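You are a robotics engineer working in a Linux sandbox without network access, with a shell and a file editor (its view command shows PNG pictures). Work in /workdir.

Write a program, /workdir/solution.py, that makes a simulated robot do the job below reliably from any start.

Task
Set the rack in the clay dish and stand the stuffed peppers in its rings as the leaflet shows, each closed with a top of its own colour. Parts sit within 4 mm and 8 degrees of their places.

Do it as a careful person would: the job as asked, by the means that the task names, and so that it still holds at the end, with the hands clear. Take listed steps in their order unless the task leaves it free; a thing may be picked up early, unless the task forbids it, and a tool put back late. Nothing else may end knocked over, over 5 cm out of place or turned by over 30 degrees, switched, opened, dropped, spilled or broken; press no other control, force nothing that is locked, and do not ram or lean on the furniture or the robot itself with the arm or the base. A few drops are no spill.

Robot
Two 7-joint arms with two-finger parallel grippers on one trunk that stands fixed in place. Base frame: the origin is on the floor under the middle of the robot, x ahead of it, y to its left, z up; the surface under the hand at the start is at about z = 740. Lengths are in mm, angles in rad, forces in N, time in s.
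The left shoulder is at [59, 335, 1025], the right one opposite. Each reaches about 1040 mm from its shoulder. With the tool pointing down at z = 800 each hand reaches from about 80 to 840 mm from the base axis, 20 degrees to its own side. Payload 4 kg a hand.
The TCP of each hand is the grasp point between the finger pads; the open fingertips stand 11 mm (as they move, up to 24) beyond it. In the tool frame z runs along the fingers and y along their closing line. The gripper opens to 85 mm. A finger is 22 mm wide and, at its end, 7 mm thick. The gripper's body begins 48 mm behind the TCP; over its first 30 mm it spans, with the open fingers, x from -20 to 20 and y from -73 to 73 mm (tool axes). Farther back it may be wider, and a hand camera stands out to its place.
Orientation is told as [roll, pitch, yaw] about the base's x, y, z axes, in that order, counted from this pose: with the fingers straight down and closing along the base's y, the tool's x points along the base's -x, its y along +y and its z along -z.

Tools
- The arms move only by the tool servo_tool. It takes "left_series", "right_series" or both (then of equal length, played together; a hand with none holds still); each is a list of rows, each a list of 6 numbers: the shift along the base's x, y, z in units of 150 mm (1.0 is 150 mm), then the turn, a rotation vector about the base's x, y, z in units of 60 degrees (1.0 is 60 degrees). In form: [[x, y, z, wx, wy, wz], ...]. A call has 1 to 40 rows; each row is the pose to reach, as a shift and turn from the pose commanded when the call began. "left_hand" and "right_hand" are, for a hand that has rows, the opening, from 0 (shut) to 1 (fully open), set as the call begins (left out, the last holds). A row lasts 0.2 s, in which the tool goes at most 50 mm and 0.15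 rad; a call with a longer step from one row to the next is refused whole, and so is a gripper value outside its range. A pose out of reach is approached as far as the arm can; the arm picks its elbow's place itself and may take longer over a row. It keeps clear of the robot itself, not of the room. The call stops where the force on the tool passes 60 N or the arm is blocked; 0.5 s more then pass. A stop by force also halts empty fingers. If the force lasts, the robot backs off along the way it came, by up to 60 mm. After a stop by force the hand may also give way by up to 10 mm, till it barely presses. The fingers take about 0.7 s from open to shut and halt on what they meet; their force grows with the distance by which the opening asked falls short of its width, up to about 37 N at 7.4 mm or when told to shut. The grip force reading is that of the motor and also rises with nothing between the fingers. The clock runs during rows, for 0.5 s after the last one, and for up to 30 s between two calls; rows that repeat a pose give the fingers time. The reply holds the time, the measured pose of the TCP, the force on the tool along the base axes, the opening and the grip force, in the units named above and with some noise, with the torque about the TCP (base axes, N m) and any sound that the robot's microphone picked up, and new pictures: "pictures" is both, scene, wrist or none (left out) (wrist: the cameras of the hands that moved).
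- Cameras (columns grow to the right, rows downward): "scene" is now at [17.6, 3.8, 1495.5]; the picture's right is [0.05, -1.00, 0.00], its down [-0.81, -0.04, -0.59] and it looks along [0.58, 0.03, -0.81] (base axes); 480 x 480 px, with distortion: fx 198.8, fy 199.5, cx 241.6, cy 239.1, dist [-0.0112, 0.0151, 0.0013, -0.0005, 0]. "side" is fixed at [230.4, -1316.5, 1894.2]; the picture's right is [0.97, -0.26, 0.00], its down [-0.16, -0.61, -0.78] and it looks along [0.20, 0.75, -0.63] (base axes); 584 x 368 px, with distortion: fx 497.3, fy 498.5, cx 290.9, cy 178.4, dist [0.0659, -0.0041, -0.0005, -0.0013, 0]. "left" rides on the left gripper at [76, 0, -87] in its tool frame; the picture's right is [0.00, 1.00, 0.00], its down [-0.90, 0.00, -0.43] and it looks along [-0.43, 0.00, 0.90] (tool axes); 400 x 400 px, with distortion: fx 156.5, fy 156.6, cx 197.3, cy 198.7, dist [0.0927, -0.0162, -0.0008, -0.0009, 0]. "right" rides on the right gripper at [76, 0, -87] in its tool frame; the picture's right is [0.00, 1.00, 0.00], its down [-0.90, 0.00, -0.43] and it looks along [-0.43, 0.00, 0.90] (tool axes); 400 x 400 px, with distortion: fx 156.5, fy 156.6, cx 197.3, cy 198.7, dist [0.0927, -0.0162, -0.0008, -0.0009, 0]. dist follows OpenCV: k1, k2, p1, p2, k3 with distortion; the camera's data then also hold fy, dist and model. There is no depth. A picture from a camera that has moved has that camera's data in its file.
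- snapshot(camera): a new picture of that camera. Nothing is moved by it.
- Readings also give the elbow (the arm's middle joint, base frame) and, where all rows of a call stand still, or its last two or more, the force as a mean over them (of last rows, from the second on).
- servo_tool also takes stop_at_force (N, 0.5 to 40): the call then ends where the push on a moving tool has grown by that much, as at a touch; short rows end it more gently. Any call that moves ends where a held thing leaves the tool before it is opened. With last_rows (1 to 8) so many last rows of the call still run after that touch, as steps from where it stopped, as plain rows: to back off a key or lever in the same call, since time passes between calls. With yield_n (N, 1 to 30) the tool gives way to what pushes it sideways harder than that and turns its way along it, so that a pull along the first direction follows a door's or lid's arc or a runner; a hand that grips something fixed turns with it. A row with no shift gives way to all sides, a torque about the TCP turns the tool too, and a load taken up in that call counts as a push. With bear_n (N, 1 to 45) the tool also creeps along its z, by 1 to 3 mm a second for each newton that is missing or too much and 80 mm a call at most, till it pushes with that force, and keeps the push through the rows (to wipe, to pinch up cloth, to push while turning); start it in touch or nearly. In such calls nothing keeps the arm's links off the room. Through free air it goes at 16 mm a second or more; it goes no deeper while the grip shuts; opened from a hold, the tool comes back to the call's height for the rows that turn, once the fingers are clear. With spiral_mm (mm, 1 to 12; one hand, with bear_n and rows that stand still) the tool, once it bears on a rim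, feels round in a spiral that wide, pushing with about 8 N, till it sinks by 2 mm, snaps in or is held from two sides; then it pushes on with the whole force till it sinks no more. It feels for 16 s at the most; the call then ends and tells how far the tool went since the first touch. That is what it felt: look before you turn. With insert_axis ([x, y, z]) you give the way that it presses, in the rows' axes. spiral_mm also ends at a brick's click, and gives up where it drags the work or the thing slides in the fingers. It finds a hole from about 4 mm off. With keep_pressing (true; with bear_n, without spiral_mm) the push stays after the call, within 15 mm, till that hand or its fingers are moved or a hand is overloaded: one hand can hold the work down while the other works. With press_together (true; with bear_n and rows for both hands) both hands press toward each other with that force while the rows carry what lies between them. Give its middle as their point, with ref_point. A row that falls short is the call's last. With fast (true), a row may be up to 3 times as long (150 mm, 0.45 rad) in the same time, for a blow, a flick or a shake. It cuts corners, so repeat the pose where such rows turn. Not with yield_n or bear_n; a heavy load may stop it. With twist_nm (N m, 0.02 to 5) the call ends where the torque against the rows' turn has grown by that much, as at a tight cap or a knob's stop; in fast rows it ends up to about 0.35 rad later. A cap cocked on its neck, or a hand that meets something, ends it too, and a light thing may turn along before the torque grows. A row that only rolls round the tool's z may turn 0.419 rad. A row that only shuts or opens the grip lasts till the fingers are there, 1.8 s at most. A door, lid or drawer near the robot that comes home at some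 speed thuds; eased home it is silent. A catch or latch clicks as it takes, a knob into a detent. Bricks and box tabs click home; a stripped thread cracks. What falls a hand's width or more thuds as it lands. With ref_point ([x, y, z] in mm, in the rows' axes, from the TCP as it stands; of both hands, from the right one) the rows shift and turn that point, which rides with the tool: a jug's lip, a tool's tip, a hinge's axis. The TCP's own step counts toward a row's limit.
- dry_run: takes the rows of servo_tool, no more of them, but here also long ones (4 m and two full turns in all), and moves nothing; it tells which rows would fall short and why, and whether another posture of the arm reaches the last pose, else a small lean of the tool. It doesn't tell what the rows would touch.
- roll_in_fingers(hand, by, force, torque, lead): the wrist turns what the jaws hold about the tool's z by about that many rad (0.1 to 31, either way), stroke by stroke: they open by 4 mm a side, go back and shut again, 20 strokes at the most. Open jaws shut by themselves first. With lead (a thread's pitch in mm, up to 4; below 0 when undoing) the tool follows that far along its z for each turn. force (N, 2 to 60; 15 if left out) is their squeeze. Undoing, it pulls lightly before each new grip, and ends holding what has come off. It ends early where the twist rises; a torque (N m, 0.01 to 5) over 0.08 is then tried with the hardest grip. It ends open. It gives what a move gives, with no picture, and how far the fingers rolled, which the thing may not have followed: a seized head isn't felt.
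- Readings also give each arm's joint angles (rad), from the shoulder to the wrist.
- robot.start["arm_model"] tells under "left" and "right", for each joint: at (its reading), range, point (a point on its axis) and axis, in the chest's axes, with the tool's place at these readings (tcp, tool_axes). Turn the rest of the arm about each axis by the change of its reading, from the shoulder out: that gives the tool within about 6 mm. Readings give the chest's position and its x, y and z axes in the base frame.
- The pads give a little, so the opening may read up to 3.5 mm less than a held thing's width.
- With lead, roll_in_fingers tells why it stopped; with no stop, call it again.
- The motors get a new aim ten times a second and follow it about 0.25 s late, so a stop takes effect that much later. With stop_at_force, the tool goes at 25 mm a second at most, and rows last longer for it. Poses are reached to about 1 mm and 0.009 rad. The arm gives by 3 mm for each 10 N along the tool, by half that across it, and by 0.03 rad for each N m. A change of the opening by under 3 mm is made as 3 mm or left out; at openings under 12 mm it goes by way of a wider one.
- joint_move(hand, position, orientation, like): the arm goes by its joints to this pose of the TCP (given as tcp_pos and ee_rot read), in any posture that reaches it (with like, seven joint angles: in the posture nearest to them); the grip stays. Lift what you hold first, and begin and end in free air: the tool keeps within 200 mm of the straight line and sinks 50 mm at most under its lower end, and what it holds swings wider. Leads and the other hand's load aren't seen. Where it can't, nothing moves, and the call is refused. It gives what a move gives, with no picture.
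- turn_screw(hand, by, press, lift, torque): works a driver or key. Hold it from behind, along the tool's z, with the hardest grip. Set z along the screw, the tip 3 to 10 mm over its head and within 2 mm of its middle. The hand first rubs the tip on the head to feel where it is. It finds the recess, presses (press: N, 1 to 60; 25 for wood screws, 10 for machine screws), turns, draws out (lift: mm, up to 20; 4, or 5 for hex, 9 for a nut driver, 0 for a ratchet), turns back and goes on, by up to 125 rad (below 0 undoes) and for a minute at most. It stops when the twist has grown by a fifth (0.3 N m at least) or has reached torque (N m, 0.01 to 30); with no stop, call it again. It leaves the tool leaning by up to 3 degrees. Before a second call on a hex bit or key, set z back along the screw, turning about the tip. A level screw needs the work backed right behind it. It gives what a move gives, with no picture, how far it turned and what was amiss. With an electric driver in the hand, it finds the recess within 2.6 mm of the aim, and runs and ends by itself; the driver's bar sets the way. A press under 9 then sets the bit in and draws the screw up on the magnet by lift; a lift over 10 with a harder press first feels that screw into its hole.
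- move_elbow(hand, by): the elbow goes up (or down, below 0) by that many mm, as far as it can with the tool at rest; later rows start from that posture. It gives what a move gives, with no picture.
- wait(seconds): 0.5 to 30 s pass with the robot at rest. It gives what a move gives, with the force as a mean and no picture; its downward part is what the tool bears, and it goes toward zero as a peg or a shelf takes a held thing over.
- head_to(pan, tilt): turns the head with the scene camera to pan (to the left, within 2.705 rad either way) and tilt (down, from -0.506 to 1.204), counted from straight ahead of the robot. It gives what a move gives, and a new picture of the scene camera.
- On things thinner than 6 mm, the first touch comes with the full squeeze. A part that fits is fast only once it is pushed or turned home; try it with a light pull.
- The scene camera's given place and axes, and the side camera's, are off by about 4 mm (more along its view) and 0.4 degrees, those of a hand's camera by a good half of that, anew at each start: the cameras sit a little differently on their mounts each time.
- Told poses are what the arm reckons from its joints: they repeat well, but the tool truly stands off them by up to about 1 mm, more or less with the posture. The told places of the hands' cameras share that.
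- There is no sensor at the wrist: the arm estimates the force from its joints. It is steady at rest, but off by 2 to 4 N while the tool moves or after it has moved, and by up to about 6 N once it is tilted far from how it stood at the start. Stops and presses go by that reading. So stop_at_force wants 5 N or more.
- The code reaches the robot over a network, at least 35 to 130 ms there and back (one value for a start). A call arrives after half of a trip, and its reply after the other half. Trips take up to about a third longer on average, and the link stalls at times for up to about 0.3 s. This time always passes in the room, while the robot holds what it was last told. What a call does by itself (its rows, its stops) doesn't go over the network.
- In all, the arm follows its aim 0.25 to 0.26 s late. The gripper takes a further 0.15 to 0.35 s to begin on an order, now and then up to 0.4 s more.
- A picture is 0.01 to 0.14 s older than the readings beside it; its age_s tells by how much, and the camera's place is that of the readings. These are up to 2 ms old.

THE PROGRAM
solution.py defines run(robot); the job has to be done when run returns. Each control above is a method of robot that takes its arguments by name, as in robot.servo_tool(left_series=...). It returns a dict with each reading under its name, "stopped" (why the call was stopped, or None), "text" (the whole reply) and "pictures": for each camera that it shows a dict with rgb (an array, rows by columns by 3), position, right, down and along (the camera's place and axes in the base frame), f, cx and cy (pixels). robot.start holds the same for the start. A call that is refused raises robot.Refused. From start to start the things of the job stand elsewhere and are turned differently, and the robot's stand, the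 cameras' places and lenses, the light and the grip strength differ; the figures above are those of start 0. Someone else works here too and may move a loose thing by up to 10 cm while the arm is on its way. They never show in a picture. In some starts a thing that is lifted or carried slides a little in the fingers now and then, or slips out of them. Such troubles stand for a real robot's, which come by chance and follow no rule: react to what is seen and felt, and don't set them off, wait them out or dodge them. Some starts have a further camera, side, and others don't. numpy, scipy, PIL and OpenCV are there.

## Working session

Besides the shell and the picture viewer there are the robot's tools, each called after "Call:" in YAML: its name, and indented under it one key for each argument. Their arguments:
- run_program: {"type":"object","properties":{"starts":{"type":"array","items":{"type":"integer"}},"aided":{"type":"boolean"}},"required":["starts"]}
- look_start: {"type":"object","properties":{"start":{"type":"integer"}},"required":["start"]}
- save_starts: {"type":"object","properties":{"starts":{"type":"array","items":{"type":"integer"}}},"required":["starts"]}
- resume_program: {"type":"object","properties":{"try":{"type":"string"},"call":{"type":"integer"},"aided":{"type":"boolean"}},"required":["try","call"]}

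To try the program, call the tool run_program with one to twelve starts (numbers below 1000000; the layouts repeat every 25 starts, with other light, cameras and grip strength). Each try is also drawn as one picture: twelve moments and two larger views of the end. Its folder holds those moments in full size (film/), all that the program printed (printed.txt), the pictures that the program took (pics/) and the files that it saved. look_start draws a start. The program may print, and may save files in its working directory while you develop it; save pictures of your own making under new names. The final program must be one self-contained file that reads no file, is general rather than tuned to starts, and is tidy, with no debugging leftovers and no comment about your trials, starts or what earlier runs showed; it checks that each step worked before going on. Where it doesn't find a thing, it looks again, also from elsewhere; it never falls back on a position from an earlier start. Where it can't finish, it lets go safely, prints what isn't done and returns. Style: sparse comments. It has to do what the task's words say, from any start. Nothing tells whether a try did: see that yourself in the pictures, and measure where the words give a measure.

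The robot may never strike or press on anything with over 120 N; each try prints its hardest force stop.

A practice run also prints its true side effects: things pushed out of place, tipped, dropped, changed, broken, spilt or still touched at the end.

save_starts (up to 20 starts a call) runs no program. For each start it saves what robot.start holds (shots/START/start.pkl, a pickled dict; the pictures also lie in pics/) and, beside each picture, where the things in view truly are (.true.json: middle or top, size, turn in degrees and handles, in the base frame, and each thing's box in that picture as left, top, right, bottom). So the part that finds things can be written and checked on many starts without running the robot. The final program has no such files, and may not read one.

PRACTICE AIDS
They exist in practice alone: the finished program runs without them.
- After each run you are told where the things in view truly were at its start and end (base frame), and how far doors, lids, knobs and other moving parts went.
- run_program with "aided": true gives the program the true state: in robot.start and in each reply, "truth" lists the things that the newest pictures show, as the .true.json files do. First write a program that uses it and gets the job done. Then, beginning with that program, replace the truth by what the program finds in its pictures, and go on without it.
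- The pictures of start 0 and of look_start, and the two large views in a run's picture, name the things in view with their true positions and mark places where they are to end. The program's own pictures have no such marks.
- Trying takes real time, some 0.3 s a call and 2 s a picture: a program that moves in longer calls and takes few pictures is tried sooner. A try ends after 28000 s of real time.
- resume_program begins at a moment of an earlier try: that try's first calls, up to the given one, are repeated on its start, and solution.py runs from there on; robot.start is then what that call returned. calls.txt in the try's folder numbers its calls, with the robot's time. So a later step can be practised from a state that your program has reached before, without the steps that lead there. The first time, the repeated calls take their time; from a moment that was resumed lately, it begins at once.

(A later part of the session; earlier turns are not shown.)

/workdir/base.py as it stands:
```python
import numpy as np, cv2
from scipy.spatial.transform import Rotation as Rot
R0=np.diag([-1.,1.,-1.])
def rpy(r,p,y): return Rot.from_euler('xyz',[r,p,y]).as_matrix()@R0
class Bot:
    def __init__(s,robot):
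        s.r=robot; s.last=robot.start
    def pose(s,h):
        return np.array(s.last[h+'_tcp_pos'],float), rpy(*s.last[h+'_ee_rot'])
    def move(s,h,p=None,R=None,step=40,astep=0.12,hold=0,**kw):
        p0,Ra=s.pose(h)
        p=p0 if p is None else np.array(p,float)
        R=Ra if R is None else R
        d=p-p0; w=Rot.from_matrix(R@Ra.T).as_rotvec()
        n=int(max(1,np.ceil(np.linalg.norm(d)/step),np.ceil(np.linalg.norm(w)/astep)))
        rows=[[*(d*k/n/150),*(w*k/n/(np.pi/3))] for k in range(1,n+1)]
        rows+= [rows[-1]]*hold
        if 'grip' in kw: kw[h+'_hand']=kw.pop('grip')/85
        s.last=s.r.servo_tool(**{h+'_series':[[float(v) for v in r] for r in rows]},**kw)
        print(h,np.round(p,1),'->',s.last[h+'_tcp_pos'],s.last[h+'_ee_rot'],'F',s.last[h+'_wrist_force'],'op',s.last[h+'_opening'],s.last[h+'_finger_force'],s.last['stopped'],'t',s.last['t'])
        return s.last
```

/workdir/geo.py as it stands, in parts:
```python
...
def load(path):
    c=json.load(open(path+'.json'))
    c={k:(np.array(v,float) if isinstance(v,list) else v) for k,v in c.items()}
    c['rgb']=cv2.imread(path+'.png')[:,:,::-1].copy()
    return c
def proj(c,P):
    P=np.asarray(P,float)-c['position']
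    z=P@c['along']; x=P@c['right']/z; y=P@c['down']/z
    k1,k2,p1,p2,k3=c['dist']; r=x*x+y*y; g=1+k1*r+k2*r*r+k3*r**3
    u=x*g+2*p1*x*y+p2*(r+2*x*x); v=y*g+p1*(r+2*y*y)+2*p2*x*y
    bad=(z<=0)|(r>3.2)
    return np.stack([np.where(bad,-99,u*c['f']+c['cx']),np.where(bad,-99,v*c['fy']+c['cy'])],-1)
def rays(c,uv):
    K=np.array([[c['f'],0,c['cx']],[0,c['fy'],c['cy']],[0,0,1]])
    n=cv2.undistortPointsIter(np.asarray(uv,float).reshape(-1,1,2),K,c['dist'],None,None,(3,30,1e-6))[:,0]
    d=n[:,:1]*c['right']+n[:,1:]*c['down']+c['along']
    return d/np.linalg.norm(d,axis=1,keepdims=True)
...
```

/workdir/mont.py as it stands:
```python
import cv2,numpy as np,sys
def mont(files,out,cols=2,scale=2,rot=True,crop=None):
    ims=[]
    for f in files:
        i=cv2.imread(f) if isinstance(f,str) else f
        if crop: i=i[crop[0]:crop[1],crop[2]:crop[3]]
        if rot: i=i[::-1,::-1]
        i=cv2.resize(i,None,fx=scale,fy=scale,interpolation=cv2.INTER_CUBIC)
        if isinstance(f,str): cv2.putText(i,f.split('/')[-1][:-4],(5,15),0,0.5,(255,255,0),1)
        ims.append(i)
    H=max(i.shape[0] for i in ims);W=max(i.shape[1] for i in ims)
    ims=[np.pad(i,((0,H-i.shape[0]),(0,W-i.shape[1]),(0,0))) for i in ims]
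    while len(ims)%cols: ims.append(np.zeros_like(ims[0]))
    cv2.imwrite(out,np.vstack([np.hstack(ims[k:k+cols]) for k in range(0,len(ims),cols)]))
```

View /tmp/a.png

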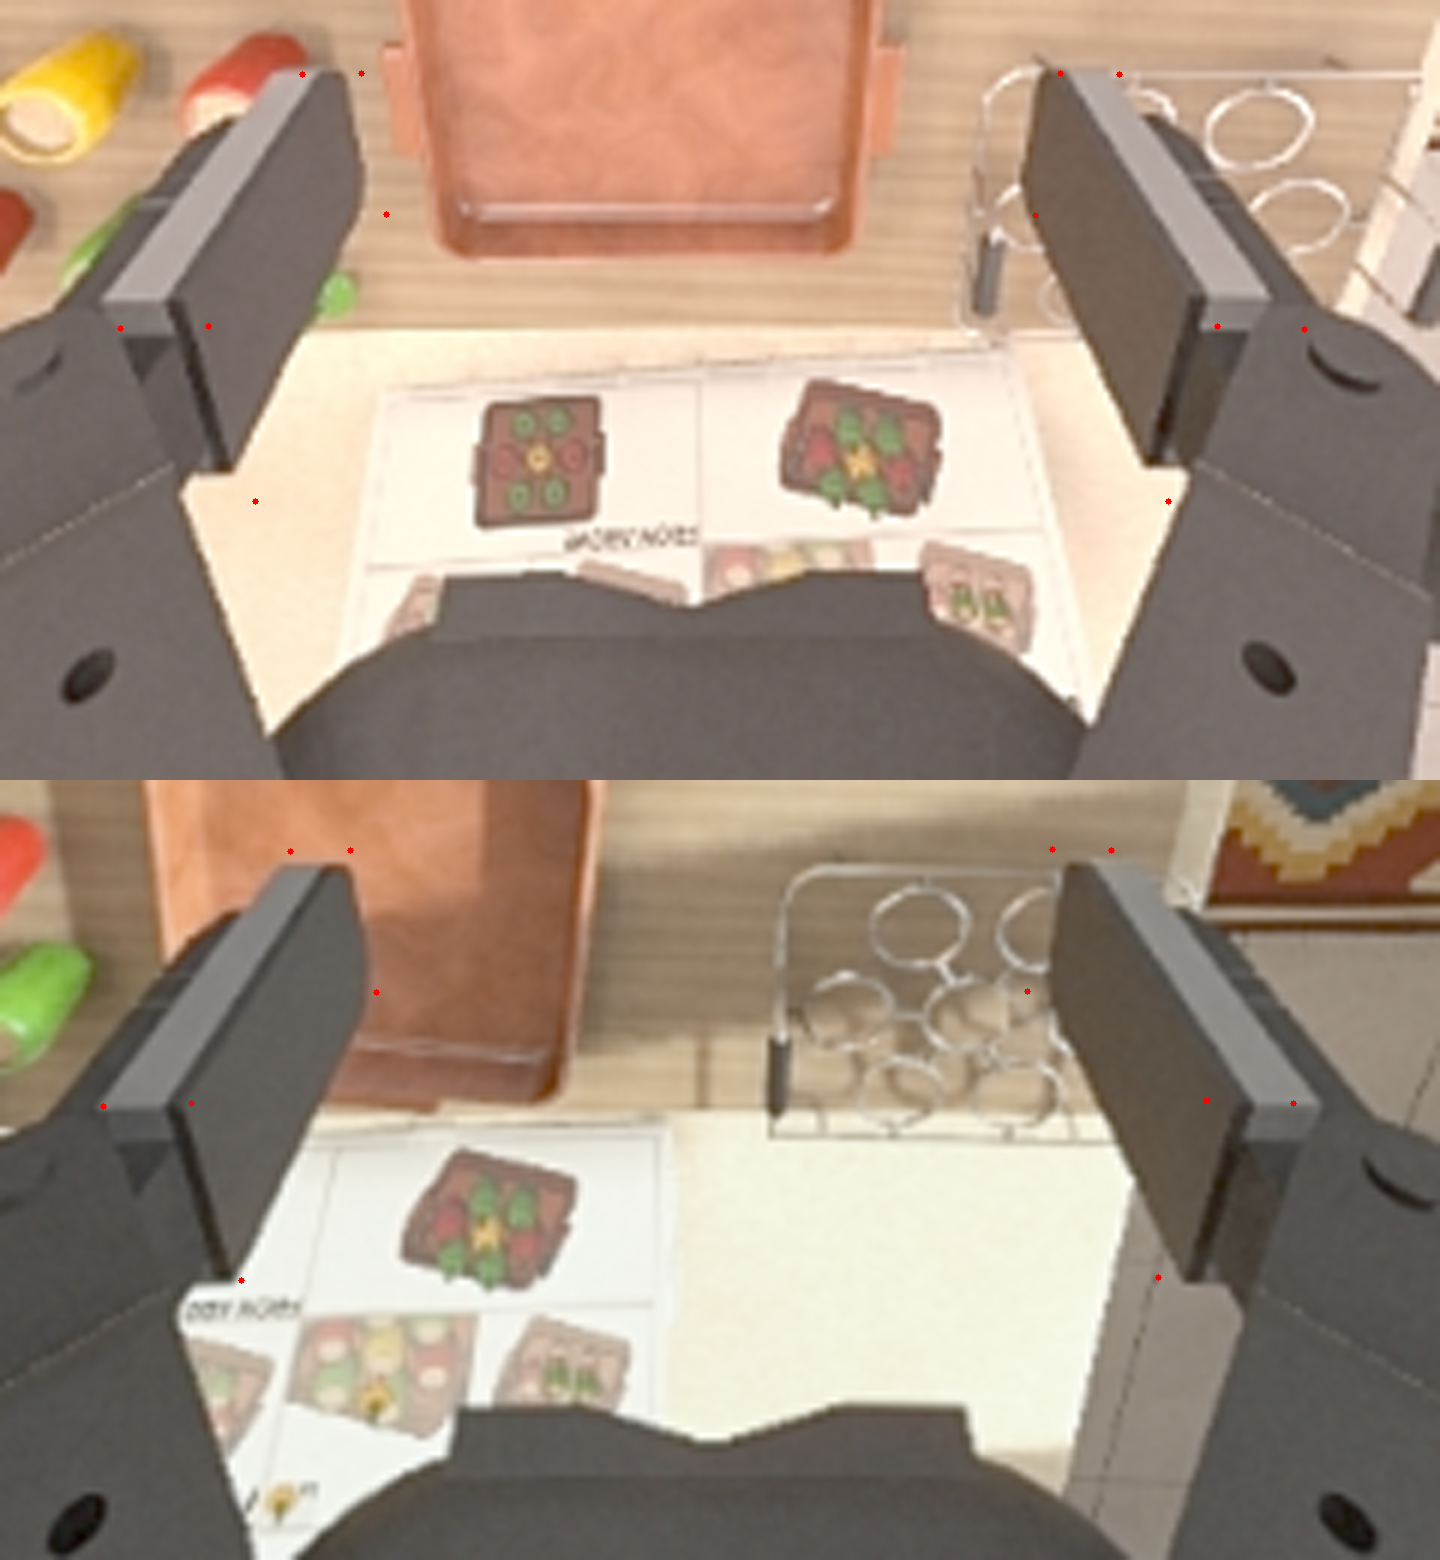

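Call:
save_starts:
  starts: [25,26,27,28,29,30,31,32,33,34,35,36,50,51,52,53,54,55,56,57]

```text
shots/25: start.pkl, pics/000_scene.true.json, pics/000_right.true.json, pics/000_left.true.json, pics/000_side.true.json
shots/26: start.pkl, pics/000_scene.true.json, pics/000_right.true.json, pics/000_left.true.json, pics/000_side.true.json
shots/27: start.pkl, pics/000_scene.true.json, pics/000_right.true.json, pics/000_left.true.json, pics/000_side.true.json
shots/28: start.pkl, pics/000_scene.true.json, pics/000_right.true.json, pics/000_left.true.json, pics/000_side.true.json
shots/29: start.pkl, pics/000_scene.true.json, pics/000_right.true.json, pics/000_left.true.json, pics/000_side.true.json
shots/30: start.pkl, pics/000_scene.true.json, pics/000_right.true.json, pics/000_left.true.json, pics/000_side.true.json
shots/31: start.pkl, pics/000_scene.true.json, pics/000_right.true.json, pics/000_left.true.json, pics/000_side.true.json
shots/32: start.pkl, pics/000_scene.true.json, pics/000_right.true.json, pics/000_left.true.json, pics/000_side.true.json
shots/33: start.pkl, pics/000_scene.true.json, pics/000_right.true.json, pics/000_left.true.json, pics/000_side.true.json
shots/34: start.pkl, pics/000_scene.true.json, pics/000_right.true.json, pics/000_left.true.json, pics/000_side.true.json
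shots/35: start.pkl, pics/000_scene.true.json, pics/000_right.true.json, pics/000_left.true.json, pics/000_side.true.json
shots/36: start.pkl, pics/000_scene.true.json, pics/000_right.true.json, pics/000_left.true.json, pics/000_side.true.json
shots/50: start.pkl, pics/000_scene.true.json, pics/000_right.true.json, pics/000_left.true.json, pics/000_side.true.json
shots/51: start.pkl, pics/000_scene.true.json, pics/000_right.true.json, pics/000_left.true.json, pics/000_side.true.json
shots/52: start.pkl, pics/000_scene.true.json, pics/000_right.true.json, pics/000_left.true.json, pics/000_side.true.json
shots/53: start.pkl, pics/000_scene.true.json, pics/000_right.true.json, pics/000_left.true.json, pics/000_side.true.json
shots/54: start.pkl, pics/000_scene.true.json, pics/000_right.true.json, pics/000_left.true.json, pics/000_side.true.json
shots/55: start.pkl, pics/000_scene.true.json, pics/000_right.true.json, pics/000_left.true.json, pics/000_side.true.json
shots/56: start.pkl, pics/000_scene.true.json, pics/000_right.true.json, pics/000_left.true.json, pics/000_side.true.json
shots/57: start.pkl, pics/000_scene.true.json, pics/000_right.true.json, pics/000_left.true.json, pics/000_side.true.json
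```

Call:
save_starts:
  starts: [58,59,60,61,75,76,77,78,79,80,81,82,83,84,85,86,100,101,102,103]

```text
shots/58: start.pkl, pics/000_scene.true.json, pics/000_right.true.json, pics/000_left.true.json, pics/000_side.true.json
shots/59: start.pkl, pics/000_scene.true.json, pics/000_right.true.json, pics/000_left.true.json, pics/000_side.true.json
shots/60: start.pkl, pics/000_scene.true.json, pics/000_right.true.json, pics/000_left.true.json, pics/000_side.true.json
shots/61: start.pkl, pics/000_scene.true.json, pics/000_right.true.json, pics/000_left.true.json, pics/000_side.true.json
shots/75: start.pkl, pics/000_scene.true.json, pics/000_right.true.json, pics/000_left.true.json, pics/000_side.true.json
shots/76: start.pkl, pics/000_scene.true.json, pics/000_right.true.json, pics/000_left.true.json, pics/000_side.true.json
shots/77: start.pkl, pics/000_scene.true.json, pics/000_right.true.json, pics/000_left.true.json, pics/000_side.true.json
shots/78: start.pkl, pics/000_scene.true.json, pics/000_right.true.json, pics/000_left.true.json, pics/000_side.true.json
shots/79: start.pkl, pics/000_scene.true.json, pics/000_right.true.json, pics/000_left.true.json, pics/000_side.true.json
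shots/80: start.pkl, pics/000_scene.true.json, pics/000_right.true.json, pics/000_left.true.json, pics/000_side.true.json
shots/81: start.pkl, pics/000_scene.true.json, pics/000_right.true.json, pics/000_left.true.json, pics/000_side.true.json
shots/82: start.pkl, pics/000_scene.true.json, pics/000_right.true.json, pics/000_left.true.json, pics/000_side.true.json
shots/83: start.pkl, pics/000_scene.true.json, pics/000_right.true.json, pics/000_left.true.json, pics/000_side.true.json
shots/84: start.pkl, pics/000_scene.true.json, pics/000_right.true.json, pics/000_left.true.json, pics/000_side.true.json
shots/85: start.pkl, pics/000_scene.true.json, pics/000_right.true.json, pics/000_left.true.json, pics/000_side.true.json
shots/86: start.pkl, pics/000_scene.true.json, pics/000_right.true.json, pics/000_left.true.json, pics/000_side.true.json
shots/100: start.pkl, pics/000_scene.true.json, pics/000_right.true.json, pics/000_left.true.json, pics/000_side.true.json
shots/101: start.pkl, pics/000_scene.true.json, pics/000_right.true.json, pics/000_left.true.json, pics/000_side.true.json
shots/102: start.pkl, pics/000_scene.true.json, pics/000_right.true.json, pics/000_left.true.json, pics/000_side.true.json
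shots/103: start.pkl, pics/000_scene.true.json, pics/000_right.true.json, pics/000_left.true.json, pics/000_side.true.json
```

```bash
cd /workdir; python3 - <<'E'
s=open('base.py').read()
s=s.replace("s.r=robot; s.last=robot.start","s.r=robot; s.last=robot.start; s.log=[robot.start]")
s=s.replace("        print(h,","        s.log.append(s.last)\n        print(h,")
s+='''    def save(s):
        import pickle; pickle.dump(s.log,open('log.pkl','wb'))
    def tr(s,*names):
        for t in s.last.get('truth',[]):
            if any(n in t['name'] for n in names): print('    ',t['name'],t['centre'],t['yaw'],t['tilt'],t['foot_top_z'])
def Rz(a): return Rot.from_rotvec([0,0,a]).as_matrix()
def ori(tilt,az,spin=0):
    return Rz(az)@Rot.from_rotvec([0,-tilt,0]).as_matrix()@Rz(spin)@R0
'''
open('base.py','w').write(s)
E
cat base.py > solution.py; cat >> solution.py <<'E'
def run(robot):
    b=Bot(robot)
    W=dict(pictures='wrist',hold=2)
    r=robot.dry_run(right_series=[[2,0,-1.5,0,0,0],[3.5,0,-1.5,0,0,0]]); print({k:v for k,v in r.items() if k!='truth'})
    r=robot.dry_run(right_series=[[1,0,-1.5,0,0,0]]); print({k:v for k,v in r.items() if k!='truth'})
    b.move('left',[330,250,830],ori(0,0),**W)
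    b.move('left',[330,250,830],ori(0,0),grip=48,hold=6,pictures='wrist')
    b.move('left',[330,250,830],ori(0,0),grip=10,hold=6,pictures='wrist')
    b.move('left',[330,250,830],ori(0,0),grip=0,hold=6,pictures='wrist')
    b.move('left',[450,190,860],ori(0,0),grip=85)
    b.move('left',[485,190,795],ori(0,0),**W)
    b.move('left',[475,190,795],ori(0.4,0),**W)
    b.move('left',[475,190,795],ori(0.4,-0.8),**W)
    b.move('left',[475,190,795],ori(0.4,0.8),**W)
    b.move('left',[455,190,800],ori(0.9,0),**W)
    b.move('left',[500,150,900],ori(0.3,0))
    b.move('left',[700,75,900],ori(0,0),**W)
    b.move('left',[660,75,870],ori(0.3,0),**W)
    b.move('left',[650,130,880],ori(0.3,-1.2),**W)
    b.move('left',[650,20,880],ori(0.3,1.2),**W)
    b.move('left',[560,75,840],ori(0.8,0),**W)
    b.move('left',[600,250,920],ori(0.3,0))
    b.move('left',[733,363,870],ori(0.,0),**W)
    b.move('left',[733,363,870],ori(0.2,1.0),**W)
    b.move('left',[733,363,870],ori(0.2,-1.0),**W)
    b.move('left',[680,363,840],ori(0.8,0),**W)
    b.move('left',[500,350,1000],ori(0,0))
    b.move('right',[330,-250,830],ori(0,0),**W)
    b.move('right',[600,-210,900],ori(0,0))
    b.move('right',[680,-210,850],ori(0,0),**W)
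    b.move('right',[643,-210,840],ori(0,0),**W)
    b.move('right',[630,-210,840],ori(0.5,0),**W)
    b.move('right',[630,-210,850],ori(0.5,0.8),**W)
    b.move('right',[630,-210,850],ori(0.5,-0.8),**W)
    b.move('right',[600,-210,850],ori(0.9,0),**W)
    b.move('right',[450,-300,1000],ori(0,0))
    b.save()
E
```

```text
(no output)
```

Call:
run_program:
  starts: [0]

```text
start 0: the program ran to its end; ended at 79 s after 33 calls; force stops 0; side effects: none; picture: runs/006_start0/film.png
truly, at the start (base frame, mm): clay dish middle [650.0, 75.0, 772.0], turned -90.0 degrees; pepper rack middle [733.0, 363.0, 790.0], turned -90.0 degrees; stuffed yellow pepper middle [643.0, -210.0, 782.0], turned -90.0 degrees; yellow pepper top middle [487.0, 380.0, 757.0], turned 39.0 degrees; stuffed red pepper middle [643.0, -125.0, 782.0], turned -53.0 degrees; red pepper top middle [556.0, -391.0, 757.0], turned -173.0 degrees; stuffed red pepper middle [809.0, -326.0, 782.0], turned -112.0 degrees; red pepper top middle [475.0, 190.0, 757.0], turned 27.0 degrees; stuffed green pepper middle [725.0, -125.0, 782.0], turned 21.0 degrees; green pepper top middle [486.0, 106.0, 757.0], turned 126.0 degrees; stuffed green pepper middle [643.0, -295.0, 782.0], turned 58.0 degrees; green pepper top middle [521.0, -223.0, 769.0], turned -163.0 degrees; stuffed green pepper middle [725.0, -210.0, 782.0], turned 95.0 degrees; green pepper top middle [571.0, 284.0, 769.0], turned -55.0 degrees; stuffed green pepper middle [727.0, -315.0, 782.0], turned -114.0 degrees; green pepper top middle [805.0, -101.0, 769.0], turned 118.0 degrees
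truly, at the end (base frame, mm): clay dish middle [650.0, 75.0, 772.0], turned -90.0 degrees; pepper rack middle [733.0, 363.0, 790.0], turned -90.0 degrees; stuffed yellow pepper middle [643.0, -210.0, 782.0], turned -90.0 degrees; yellow pepper top middle [487.0, 380.0, 757.0], turned 39.0 degrees; stuffed red pepper middle [643.0, -125.0, 782.0], turned -53.0 degrees; red pepper top middle [556.0, -391.0, 757.0], turned -173.0 degrees; stuffed red pepper middle [809.0, -326.0, 782.0], turned -112.0 degrees; red pepper top middle [475.0, 190.0, 757.0], turned 27.0 degrees; stuffed green pepper middle [725.0, -125.0, 782.0], turned 21.0 degrees; green pepper top middle [486.0, 106.0, 757.0], turned 126.0 degrees; stuffed green pepper middle [643.0, -295.0, 782.0], turned 58.0 degrees; green pepper top middle [521.0, -223.0, 769.0], turned -163.0 degrees; stuffed green pepper middle [725.0, -210.0, 782.0], turned 95.0 degrees; green pepper top middle [571.0, 284.0, 769.0], turned -55.0 degrees; stuffed green pepper middle [727.0, -315.0, 782.0], turned -114.0 degrees; green pepper top middle [805.0, -101.0, 769.0], turned 118.0 degrees
.0, 799.1] [-0.028, -0.838, 0.125] F [-0.9, -1.9, -0.9] op 85.2 0.0 None t 25.9
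left [500. 150. 900.] -> [500.4, 150.0, 901.0] [0.002, -0.299, -0.002] F [-1.1, -1.2, -0.5] op 85.2 0.2 None t 27.5
left [700.  75. 900.] -> [700.0, 75.2, 898.7] [0.0, -0.002, 0.006] F [-1.4, -0.8, -1.0] op 85.2 0.0 None t 29.9
left [660.  75. 870.] -> [659.6, 75.5, 869.9] [-0.002, -0.304, -0.002] F [-0.5, -1.2, -0.4] op 85.2 0.1 None t 31.7
left [650. 130. 880.] -> [652.0, 119.6, 878.2] [-0.002, -0.295, -0.983] F [-1.1, -0.1, -0.2] op 85.2 0.1 None t 34.1
left [650.  20. 880.] -> [649.8, 19.8, 880.2] [0.007, -0.302, 1.195] F [-1.8, -0.4, -0.2] op 85.2 0.1 None t 38.9
left [560.  75. 840.] -> [560.3, 75.8, 840.0] [-0.01, -0.801, 0.01] F [-0.7, -1.4, -1.4] op 85.2 0.0 None t 42.1
left [600. 250. 920.] -> [599.8, 249.7, 920.2] [-0.005, -0.297, -0.003] F [-1.0, -1.1, -1.0] op 85.2 0.0 None t 43.9
left [733. 363. 870.] -> [733.5, 363.2, 870.2] [0.009, -0.002, -0.002] F [-1.1, -0.6, -0.2] op 85.2 0.1 None t 46.2
left [733. 363. 870.] -> [732.9, 363.2, 870.0] [-0.005, -0.197, 1.004] F [-0.8, -0.8, 0.6] op 85.2 0.1 None t 49.0
left [733. 363. 870.] -> [732.5, 362.7, 868.9] [0.0, -0.201, -0.447] F [-0.1, -1.3, -0.1] op 85.2 0.2 None t 52.3
left [680. 363. 840.] -> [679.9, 363.2, 840.6] [0.002, -0.803, 0.0] F [-0.2, -0.1, -0.2] op 85.2 0.0 None t 54.7
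left [ 500.  350. 1000.] -> [500.4, 350.1, 999.8] [-0.004, 0.002, 0.0] F [-0.7, 0.5, 0.1] op 85.2 0.1 None t 56.7
right [ 330. -250.  830.] -> [329.6, -250.3, 829.8] [0.0, 0.0, 0.0] F [1.6, 0.8, 0.6] op 85.2 0.0 None t 59.3
right [ 600. -210.  900.] -> [600.7, -209.9, 900.1] [0.002, 0.005, 0.0] F [0.0, -0.5, -0.6] op 85.2 0.1 None t 61.5
right [ 680. -210.  850.] -> [679.6, -209.8, 849.1] [0.0, -0.005, 0.0] F [1.6, -0.7, 1.7] op 85.2 0.0 None t 63.1
right [ 643. -210.  840.] -> [642.6, -210.2, 840.9] [0.0, 0.002, 0.002] F [2.0, -0.8, 0.4] op 85.2 0.1 None t 64.2
right [ 630. -210.  840.] -> [630.2, -209.9, 840.4] [0.0, -0.498, -0.003] F [1.9, -0.8, -1.3] op 85.2 0.1 None t 66.3
right [ 630. -210.  850.] -> [630.7, -210.6, 850.3] [0.0, -0.506, 0.799] F [0.5, -0.5, 0.0] op 85.2 0.1 None t 68.7
right [ 630. -210.  850.] -> [629.0, -209.1, 848.8] [0.003, -0.497, -0.803] F [1.0, -0.1, -0.8] op 85.2 0.1 None t 72.5
right [ 600. -210.  850.] -> [600.8, -210.1, 851.1] [-0.005, -0.899, 0.007] F [1.5, -1.1, 0.2] op 85.2 0.1 None t 75.2
right [ 450. -300. 1000.] -> [449.9, -300.3, 999.5] [0.0, -0.007, 0.0] F [1.6, -0.1, -0.1] op 85.2 0.1 None t 79.4
```

```bash
cd /workdir; ls runs/006_start0; cut -c1-900 runs/006_start0/printed.txt | head -14; python3 -c "
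import pickle,numpy as np
from base import *
np.set_printoptions(precision=2,suppress=True,linewidth=200)
L=pickle.load(open('runs/006_start0/log.pkl','rb'))
for i,d in enumerate(L):
    for h,c in d.get('pictures',{}).items():
        if h in('left','right'):
            R=rpy(*d[h+'_ee_rot']); Rc=np.array([c['right'],c['down'],c['along']]).T
            a=np.radians(25.5);M=np.array([[0,1,0],[-np.cos(a),0,-np.sin(a)],[-np.sin(a),0,np.cos(a)]]).T
            Rt=Rc@M.T
            print(i,h,d[h+'_tcp_pos'],R.T@(c['position']-d[h+'_tcp_pos']),'base',c['position']-Rt@[75.8,0,-87]-d[h+'_tcp_pos'],Rot.from_matrix(R.T@Rt).as_rotvec()*1000,d[h+'_opening'],np.array(d[h+'_joint angles']))
"
```

```text
calls.txt
film
film.png
log.pkl
pics
printed.txt
solution.py
{'stopped': None, 'text': 'right hand would fall short: row 2 (row 2: joint 4 at its end (1 is at the shoulder); short by 170.0 mm and 0.0 rad; no clear posture reaches the last pose from here)', 'right hand would fall short': 'row 2 (row 2: joint 4 at its end (1 is at the shoulder); short by 170.0 mm and 0.0 rad; no clear posture reaches the last pose from here)', 'pictures': {}}
{'stopped': None, 'text': 'every row is in reach', 'every row is in reach': '', 'pictures': {}}
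left [330. 250. 830.] -> [329.6, 250.0, 830.4] [-0.002, -0.002, 0.0] F [0.0, -1.3, 0.4] op 85.2 0.0 None t 2.4
left [330. 250. 830.] -> [330.6, 250.1, 830.1] [-0.002, -0.002, 0.0] F [-0.2, -0.6, 0.4] op 48.4 0.0 None t 4.4
left [330. 250. 830.] -> [329.4, 249.9, 830.1] [0.007, 0.0, 0.0] F [-1.0, 1.3, -0.3] op 10.4 0.2 None t 6.3
left [330. 250. 830.] -> [329.9, 250.0, 829.8] [-0.002, 0.007, 0.002] F [-1.2, 0.6, 0.0] op 0.0 27.0 None t 8.3
left [450. 190. 860.] -> [451.0, 189.8, 860.1] [-0.003, 0.002, 0.003] F [-1.1, -1.7, -1.9] op 85.2 0.1 None t 9.7
left [485. 190. 795.] -> [484.4, 190.0, 794.4] [-0.002, -0.004, -0.007] F [-0.6, -0.6, -1.2] op 85.2 0.0 None t 11.1
left [475. 190. 795.] -> [474.7, 190.4, 795.2] [0.002, -0.401, 0.001] F [-0.4, -0.7, 0.1] op 85.2 0.1 None t 13.1
left [475. 190. 795.] -> [474.8, 189.9, 795.1] [0.002, -0.403, -0.799] F [-1.0, 0.4, -1.8] op 85.2 0.1 None t 15.4
left [475. 190. 795.] -> [474.8, 189.8, 795.3] [-0.004, -0.396, 0.799] F [-0.7, -0.4, 0.1] op 85.2 0.1 None t 19.2
left [455. 190. 800.] -> [459.0, 189.0, 799.1] [-0.028, -0.838, 0.125] F [-0.9, -1.9, -0.9] op 85.2 0.0 None t 25.9
left [500. 150. 900.] -> [500.4, 150.0, 901.0] [0.002, -0.299, -0.002] F [-1.1, -1.2, -0.5] op 85.2 0.2 None t 27.5
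left [700.  75. 900.] -> [700.0, 75.2, 898.7] [0.0, -0.002, 0.006] F [-1.4, -0.8, -1.0] op 85.2 0.0 None t 29.9
0 right [412.0, -203.0, 1098.6] [ 74.9  -0.6 -87.7] base [ 0.9  -0.75  0.7 ] [0.04 0.02 1.91] 85.2 [-0.55  0.37 -1.27  1.5   0.35  1.53  2.43]
0 left [490.1, 234.8, 1003.6] [ 75.4    0.23 -86.5 ] base [ 0.41  0.28 -0.5 ] [-1.19 -0.07  0.61] 85.2 [-0.19  0.41 -0.59  1.55  0.24  1.25  2.71]
1 left [329.6, 250.0, 830.4] [ 75.33   0.33 -86.25] base [ 0.37  0.32 -0.85] [-0.76  1.26  1.05] 85.2 [-0.12  0.4  -0.51  2.33  0.4   0.5   2.43]
2 left [330.6, 250.1, 830.1] [ 75.23   0.33 -86.75] base [ 0.47  0.31 -0.35] [-0.5   1.26  0.86] 48.4 [-0.12  0.4  -0.51  2.32  0.4   0.5   2.43]
3 left [329.4, 249.9, 830.1] [ 75.1    0.41 -86.5 ] base [ 0.76  0.37 -0.45] [-0.48 -0.66  0.99] 10.4 [-0.1   0.4  -0.5   2.32  0.41  0.5   2.42]
4 left [329.9, 250.0, 829.8] [ 75.31   0.48 -86.58] base [ 0.52  0.28 -0.41] [-0.19 -0.32  2.69] 0.0 [-0.12  0.4  -0.51  2.32  0.39  0.51  2.44]
6 left [484.4, 190.0, 794.4] [ 75.36   0.2  -86.7 ] base [ 0.4   0.14 -0.34] [-0.07  0.57  0.75] 85.2 [ 0.03  0.72 -0.43  1.83  0.44  0.69  2.43]
7 left [474.7, 190.4, 795.2] [ 75.67   0.38 -86.17] base [ 0.48  0.34 -0.64] [ 0.33 -0.69  0.07] 85.2 [ 0.73  0.59  0.39  2.26  0.79 -0.06  1.9 ]
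8 left [474.8, 189.9, 795.1] [ 76.09   0.95 -86.79] base [ 0.27  0.58 -0.39] [1.94 0.82 2.38] 85.2 [ 0.31  0.58  0.21  2.23  1.58 -0.35  2.15]
9 left [474.8, 189.8, 795.3] [ 75.28  -0.29 -86.32] base [ 0.73  0.33 -0.4 ] [-0.26 -0.2   0.23] 85.2 [0.86 0.67 0.38 2.02 0.38 0.43 1.43]
10 left [459.0, 189.0, 799.1] [ 75.84   0.44 -86.56] base [ 0.28  0.27 -0.43] [1.2  0.85 1.21] 85.2 [-0.02  1.46 -1.3   2.53  2.18  2.05  0.57]
12 left [700.0, 75.2, 898.7] [ 75.53   0.35 -86.55] base [ 0.24  0.24 -0.49] [-0.88  0.49  2.49] 85.2 [ 0.18  1.31 -1.53  0.48  1.41  1.78  2.46]
13 left [659.6, 75.5, 869.9] [ 75.61   0.23 -86.39] base [ 0.34  0.12 -0.54] [0.03 0.26 1.36] 85.2 [-0.07  1.28 -1.52  1.29  1.56  1.49  1.92]
14 left [652.0, 119.6, 878.2] [ 76.     0.42 -86.64] base [ 0.3   0.31 -0.42] [-0.46  0.16  0.52] 85.2 [-0.28  1.45 -1.84  1.32  1.54  1.56  3.06]
15 left [649.8, 19.8, 880.2] [ 75.27  -0.24 -86.19] base [ 0.53  0.6  -0.61] [ 0.19 -0.03  0.22] 85.2 [ 0.38  1.33 -1.44  0.59  1.59  1.87  1.03]
16 left [560.3, 75.8, 840.0] [ 75.87   0.48 -86.62] base [ 0.22  0.49 -0.36] [-0.34  0.4   0.28] 85.2 [-0.01  1.22 -1.29  2.07  2.1   1.55  1.  ]
18 left [733.5, 363.2, 870.2] [ 75.33   0.53 -86.35] base [ 0.43  0.47 -0.7 ] [0.31 0.59 0.41] 85.2 [-0.32  1.29 -1.37  0.67  1.25  1.66  2.8 ]
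19 left [732.9, 363.2, 870.0] [ 75.42  -0.03 -86.13] base [ 0.53  0.31 -0.79] [0.6  0.04 2.55] 85.2 [-0.34  1.21 -1.22  0.92  1.27  1.51  1.62]
20 left [732.5, 362.7, 868.9] [ 76.05   0.37 -86.42] base [-0.01  0.28 -0.62] [-0.34 -0.03  1.85] 85.2 [-0.52  1.38 -1.67  1.03  1.48  1.55  3.06]
21 left [679.9, 363.2, 840.6] [ 75.7    0.57 -86.62] base [ 0.34  0.4  -0.28] [1.34 0.75 0.71] 85.2 [-0.84  1.52 -1.58  2.    2.28  1.27  1.86]
23 right [329.6, -250.3, 829.8] [ 75.1  -0.5 -87.8] base [ 0.67 -0.61  0.77] [-0.33  0.37  1.97] 85.2 [-0.41  0.53 -0.93  2.32  0.75  0.63  2.05]
25 right [679.6, -209.8, 849.1] [ 75.36  -0.8  -87.78] base [ 0.49 -0.82  0.83] [-0.86 -0.66  1.24] 85.2 [-0.12  1.07 -0.83  1.    0.73  1.32  2.57]
26 right [642.6, -210.2, 840.9] [ 75.18  -0.65 -87.35] base [ 0.6  -0.86  0.32] [0.63 0.34 2.04] 85.2 [-0.16  1.02 -0.83  1.19  0.73  1.23  2.49]
27 right [630.2, -209.9, 840.4] [ 74.95  -0.62 -87.19] base [ 0.61 -0.86  0.47] [0.82 0.96 2.09] 85.2 [-0.03  0.69 -0.45  1.84  1.25  0.43  1.76]
28 right [630.7, -210.6, 850.3] [ 75.38  -0.79 -87.5 ] base [ 0.73 -0.52  0.7 ] [ 0.73 -0.54  0.45] 85.2 [-0.64  1.08 -1.24  1.73  1.21  0.71  2.96]
29 right [629.0, -209.1, 848.8] [ 74.64  -0.07 -87.24] base [ 0.54 -0.79  0.86] [ 0.29 -0.88  0.89] 85.2 [ 0.21  0.8  -0.41  1.55  1.    0.96  1.2 ]
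30 right [600.8, -210.1, 851.1] [ 74.63  -0.43 -86.94] base [ 0.77 -0.66  0.8 ] [1.84 0.74 0.93] 85.2 [ 0.04  0.74 -0.46  2.27  2.48  0.89  0.46]
```

```bash
cd /workdir; python3 -c "
import pickle,numpy as np,cv2
from mont import *
L=pickle.load(open('runs/006_start0/log.pkl','rb'))
ims=[]
for i in (1,2,3):
    im=L[i]['pictures']['left']['rgb'][190:380,20:380,::-1].astype(np.float32)/255
    S=3 if i==1 else 1.5
    im=(cv2.resize(im**0.55,None,fx=S,fy=S,interpolation=cv2.INTER_CUBIC).clip(0,1)*255).astype(np.uint8)
    ims.append(im)
cv2.imwrite('/tmp/a.png',np.vstack([ims[0],np.hstack(ims[1:])]))
"
```

```text
(no output)
```

View /tmp/a.png

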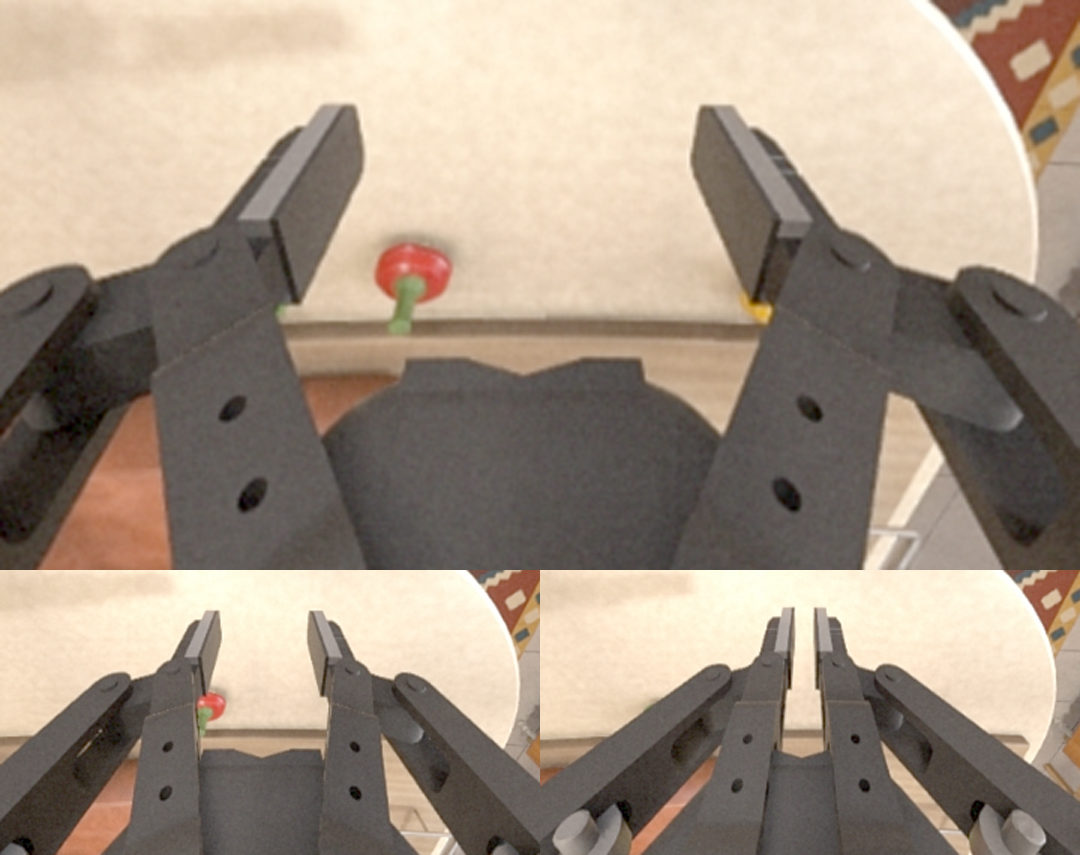

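```bash
cd /workdir; cat > calib_fit.py <<'E'
import pickle,glob,numpy as np,cv2
from scipy.ndimage import map_coordinates
from scipy.optimize import least_squares
from scipy.sparse import lil_matrix
from scipy.spatial.transform import Rotation as Rot
from geo import *
np.set_printoptions(precision=2,suppress=True,linewidth=200)
a=np.radians(25.5);M=np.array([[0,1,0],[-np.cos(a),0,-np.sin(a)],[-np.sin(a),0,np.cos(a)]]).T
P0=np.array([75.8,0,-87.])
L=pickle.load(open('runs/006_start0/log.pkl','rb'))
ref=L[1]['pictures']['left']
def cam(x,c=ref):
    R=Rot.from_rotvec(x[3:6]/1000).as_matrix()@M
    return dict(c,position=P0+x[:3],right=R[:,0],down=R[:,1],along=R[:,2])
def px(u,v): return [(u+.5)/3-.5+20,(v+.5)/3-.5+190]
def onplane(x,uv,ax,val):
    c=cam(x);d=rays(c,[uv])[0];return c['position']+d*(val-c['position'][ax])/d[ax]
# reference camera from pad corners
cor=[([11,-42.6,11],px(355.5,104)),([11,42.6,11],px(699,106)),([-11,-42.6,11],px(365.5,160)),([-11,42.6,11],px(691,162))]
x0=least_squares(lambda x:np.r_[np.ravel([proj(cam(x),p)-q for p,q in cor])/.3,x[:3]/2,x[3:]/4],np.zeros(6)).x
print(x0)
segs=[((329,104),(353,104),11),((356,110),(364,152),None),((361,171),(303,294),-11),((325,106),(306,125),11),
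 ((280,139),(218,218),7),((281,328),(317,424),-14),((409,359),(460,359),14),((469,361),(516,374),14),((392,385),(358,403),30),((356,405),(332,427),30),((100,280),(150,267),8),((405,362),(402,377),14)]
V=[]
for p,q,xx in segs:
    V.append([onplane(x0,px(*r),*((0,xx) if xx is not None else (1,-42.6))) for r in(p,q)])
V=np.array(V);V[...,1]*=-1
print(V.reshape(-1,6))
T=np.linspace(0,1,6)
def pts(V):
    A=V[:,0,None]+(V[:,1]-V[:,0])[:,None]*T[None,:,None]
    D=np.repeat((V[:,1]-V[:,0])[:,None],len(T),1)
    return np.concatenate([A,A*[1,-1,1]]).reshape(-1,3),np.concatenate([D,D*[1,-1,1]]).reshape(-1,3)
def normals(c,V):
    A,D=pts(V);u=proj(c,A);t=proj(c,A+D*.01)-u;t/=np.linalg.norm(t,axis=1,keepdims=True)
    return u,np.stack([t[:,1],-t[:,0]],1)
g0=cv2.GaussianBlur(ref['rgb'].mean(2),(0,0),1.)
u,n=normals(cam(x0),V)
sm=lambda g,u:map_coordinates(g,[u[...,1],u[...,0]],order=1)
SG=np.sign((sm(g0,u+3*n)-sm(g0,u-3*n)).reshape(-1,len(T)).mean(1)).repeat(len(T))
print(SG[::len(T)])
def measure(g,c,V,w):
    u,n=normals(c,V);n=n*SG[:,None];s=np.arange(-w,w+.01,.25)
    I=sm(g,u[:,None]+s[None,:,None]*n[:,None])
    G=(I[:,4:]-I[:,:-4]);s=s[2:-2]
    dark=np.median(g[360:390,180:220])
    ins=sm(g,u[:,None]+(s[None,:,None]-2.5)*n[:,None])
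    G=G*(ins<dark*2+25)
    k=G.argmax(1).clip(3,len(s)-4);i=np.arange(len(k))
    W=np.stack([G[i,k+j] for j in range(-3,4)],1);pk=W[:,3]
    W=(W-.7*pk[:,None]).clip(0)+1e-9
    d=s[k]+.25*(W*np.arange(-3,4)).sum(1)/W.sum(1)
    return u+d[:,None]*n,n,pk>12
imgs=[];names=[]
for f in sorted(glob.glob('shots/*/start.pkl'),key=lambda f:int(f.split('/')[1])):
    d=pickle.load(open(f,'rb'))
    for h in('left','right'):
        imgs.append(cv2.GaussianBlur(d['pictures'][h]['rgb'].mean(2),(0,0),.7));names.append((f.split('/')[1],h))
X=np.zeros((len(imgs),7))
def fitcam(g,x,V,ws):
    for w in ws:
        m,n,ok=measure(g,cam(x),V,w);A,_=pts(V)
        f=lambda x:np.r_[(((proj(cam(x),A)-m)*n).sum(1)+x[6])[ok]/(w/10),x[:3]/2.5/2,x[3:6]/4/2,x[6]/1]
        x=least_squares(f,x,loss='cauchy').x
    return x,m,n,ok
V0=V.copy()
for it in range(3):
    ms=[]
    for i,g in enumerate(imgs):
        X[i],*m=fitcam(g,X[i],V,(12,6,3) if it==0 else (3,));ms.append(m)
    nv=V.size;npt=len(SG)
    def F(z):
        V=z[:nv].reshape(-1,2,3);X=z[nv:].reshape(-1,7);A,_=pts(V)
        r=[(((proj(cam(x),A)-m)*n).sum(1)+x[6])*ok/.2 for x,(m,n,ok) in zip(X,ms)]
        r=np.concatenate(r);r=np.sign(r)*np.sqrt(np.log1p(r*r))
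        D=V0[:,1]-V0[:,0];D/=np.linalg.norm(D,axis=1,keepdims=True)
        hard=np.r_[V[0,:,0]-11,V[1,:,1]-42.6,V[2,:,1]-42.6,V[2,:,0]+11,V[3,:,0]-11,V[0,0,2]-V[0,1,2],V[1,:,2]-V[0,0,2]]/.02
        return np.r_[r,(X/[2.3,2.3,2.3,4,4,4,.5]).ravel(),((V-V0)/10).ravel(),((V-V0)*D[:,None]).sum(2).ravel()/2,hard]
    z=np.r_[V.ravel(),X.ravel()]
    for gn in range(8):
        r=F(z);J=np.zeros((len(r),len(z)),np.float32)
        for k in range(nv):
            e=z.copy();e[k]+=1e-4;J[:,k]=(F(e)-r)/1e-4
        N=len(imgs)
        for k in range(7):
            e=z.copy();e[nv+k::7]+=1e-4;dr=(F(e)-r)/1e-4
            for i in range(N):
                J[i*npt:(i+1)*npt,nv+7*i+k]=dr[i*npt:(i+1)*npt];J[N*npt+7*i+k,nv+7*i+k]=dr[N*npt+7*i+k]
        J=J.astype(float);z=z-np.linalg.solve(J.T@J,J.T@r)
    V=z[:nv].reshape(-1,2,3);X=z[nv:].reshape(-1,7)
    print(it,(r**2).sum(),'mean',X.mean(0),'sd',X.std(0))
print(V.reshape(-1,6))
res=np.array([np.where(ok,((proj(cam(x),pts(V)[0])-m)*n).sum(1)+x[6],np.nan) for x,(m,n,ok) in zip(X,ms)])
print('med',np.nanmedian(res.reshape(len(X),-1,len(T)),axis=(0,2)));print('mad',np.nanmedian(abs(res).reshape(len(X),-1,len(T)),axis=(0,2)))
for k in range(8): print(names[k],X[k])
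print(X[0::2].mean(0),X[1::2].mean(0))
pickle.dump((V,SG,dict(zip(names,X))),open('calib.pkl','wb'))
E
time python3 calib_fit.py
```

```text
[  3.02   1.27   0.07   2.62 -11.05  -3.28]
[[ 11.    48.05   8.61  11.    42.37   8.55]
 [  8.15  42.6   10.03  -5.18  42.6   10.15]
 [-11.    44.     9.58 -11.    43.83 -23.59]
 [ 11.    48.66   7.81  11.    49.94   0.63]
 [  7.    56.51   0.82   7.    56.75 -21.12]
 [-14.    46.39 -27.99 -14.    33.21 -42.99]
 [ 14.    14.21 -49.95  14.     7.8  -50.04]
 [ 14.     6.63 -50.28  14.     0.66 -51.72]
 [ 30.    11.38 -61.16  30.    13.95 -62.44]
 [ 30.    14.07 -62.58  30.    15.52 -64.06]
 [  8.    66.52 -33.41   8.    60.63 -31.46]
 [ 14.    14.62 -50.28  14.    14.56 -51.9 ]]
[-1. -1. -1.  1.  1. -1. -1. -1.  1.  1. -1.  1.  1.  1.  1. -1. -1.  1.  1.  1. -1. -1.  1. -1.]
0 15926.876932137893 mean [ 1.75 -0.06  0.5  -1.24  1.52 -0.94 -1.27] sd [1.9  1.41 2.53 2.42 2.69 2.33 0.1 ]
1 7938.392419431051 mean [-0.41 -0.06  0.56 -1.28 -0.46 -0.98 -0.1 ] sd [1.88 1.37 2.52 2.29 2.25 2.21 0.1 ]
2 12354.001948843672 mean [ 1.11 -0.05  0.31 -1.39  1.43 -0.83 -0.97] sd [1.86 1.37 2.64 2.31 2.53 2.24 0.1 ]
[[  10.95   49.68   12.53   10.91   45.03   12.47]
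 [  15.01   42.52   12.56    6.42   42.46   12.59]
 [ -10.95   42.7    11.41  -10.91   42.78  -20.79]
 [  11.     50.66    8.34   11.     53.18    1.74]
 [   8.58   56.65    0.59    8.58   56.6   -21.85]
 [  -2.68   59.4   -39.67   -4.9    28.03  -38.35]
 [  -2.11   14.31  -58.72   -4.73    7.91  -59.7 ]
 [  10.97    3.17  -48.55   11.5     4.72  -48.24]
 [  12.85   11.73  -48.77  283.64  -49.88 -171.84]
 [  18.93   19.46  -57.61   17.07   25.88  -61.33]
 [   8.68   67.16  -32.24    8.71   61.31  -30.18]
 [  14.19   15.11  -49.8     8.26   16.53  -51.55]]
med [  0.05  -0.06   0.02  -0.    -0.02   1.91  65.22   0.04 212.89  -0.     0.01  -0.01   0.04  -0.01   0.05   0.04   0.03   0.03  66.15  -0.03 480.    -0.01  -0.02   0.  ]
mad [  0.07   0.1    0.09   0.2    0.12   1.91  65.22   0.15 212.89   0.24   0.08   0.08   0.07   0.09   0.08   0.18   0.11   1.06  66.15   0.16 480.     0.2    0.08   0.1 ]
('0', 'left') [ 2.32  0.88 -0.09 -0.98  1.7  -4.5  -0.93]
('0', 'right') [-1.34 -0.17 -0.55 -0.31 -0.48  1.82 -0.89]
('1', 'left') [-0.24  1.18  0.21 -4.05 -0.55 -0.32 -0.88]
('1', 'right') [ 1.52 -0.46 -1.71 -1.06  1.04 -0.27 -0.88]
('2', 'left') [-2.14  0.55  3.95  0.41 -0.38 -0.28 -0.98]
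('2', 'right') [ 4.61 -1.37 -5.05 -0.69  2.89 -1.13 -0.82]
('3', 'left') [ 0.25 -2.76  0.59  2.8  -0.77 -3.29 -1.11]
('3', 'right') [ 0.72 -1.13 -0.43  3.02  0.51 -1.17 -0.91]
[ 1.07  0.2   0.43 -1.78  1.06 -0.89 -0.99] [ 1.16 -0.3   0.2  -1.01  1.8  -0.77 -0.95]
real	0m19.397s
user	0m23.051s
sys	0m0.988s
```

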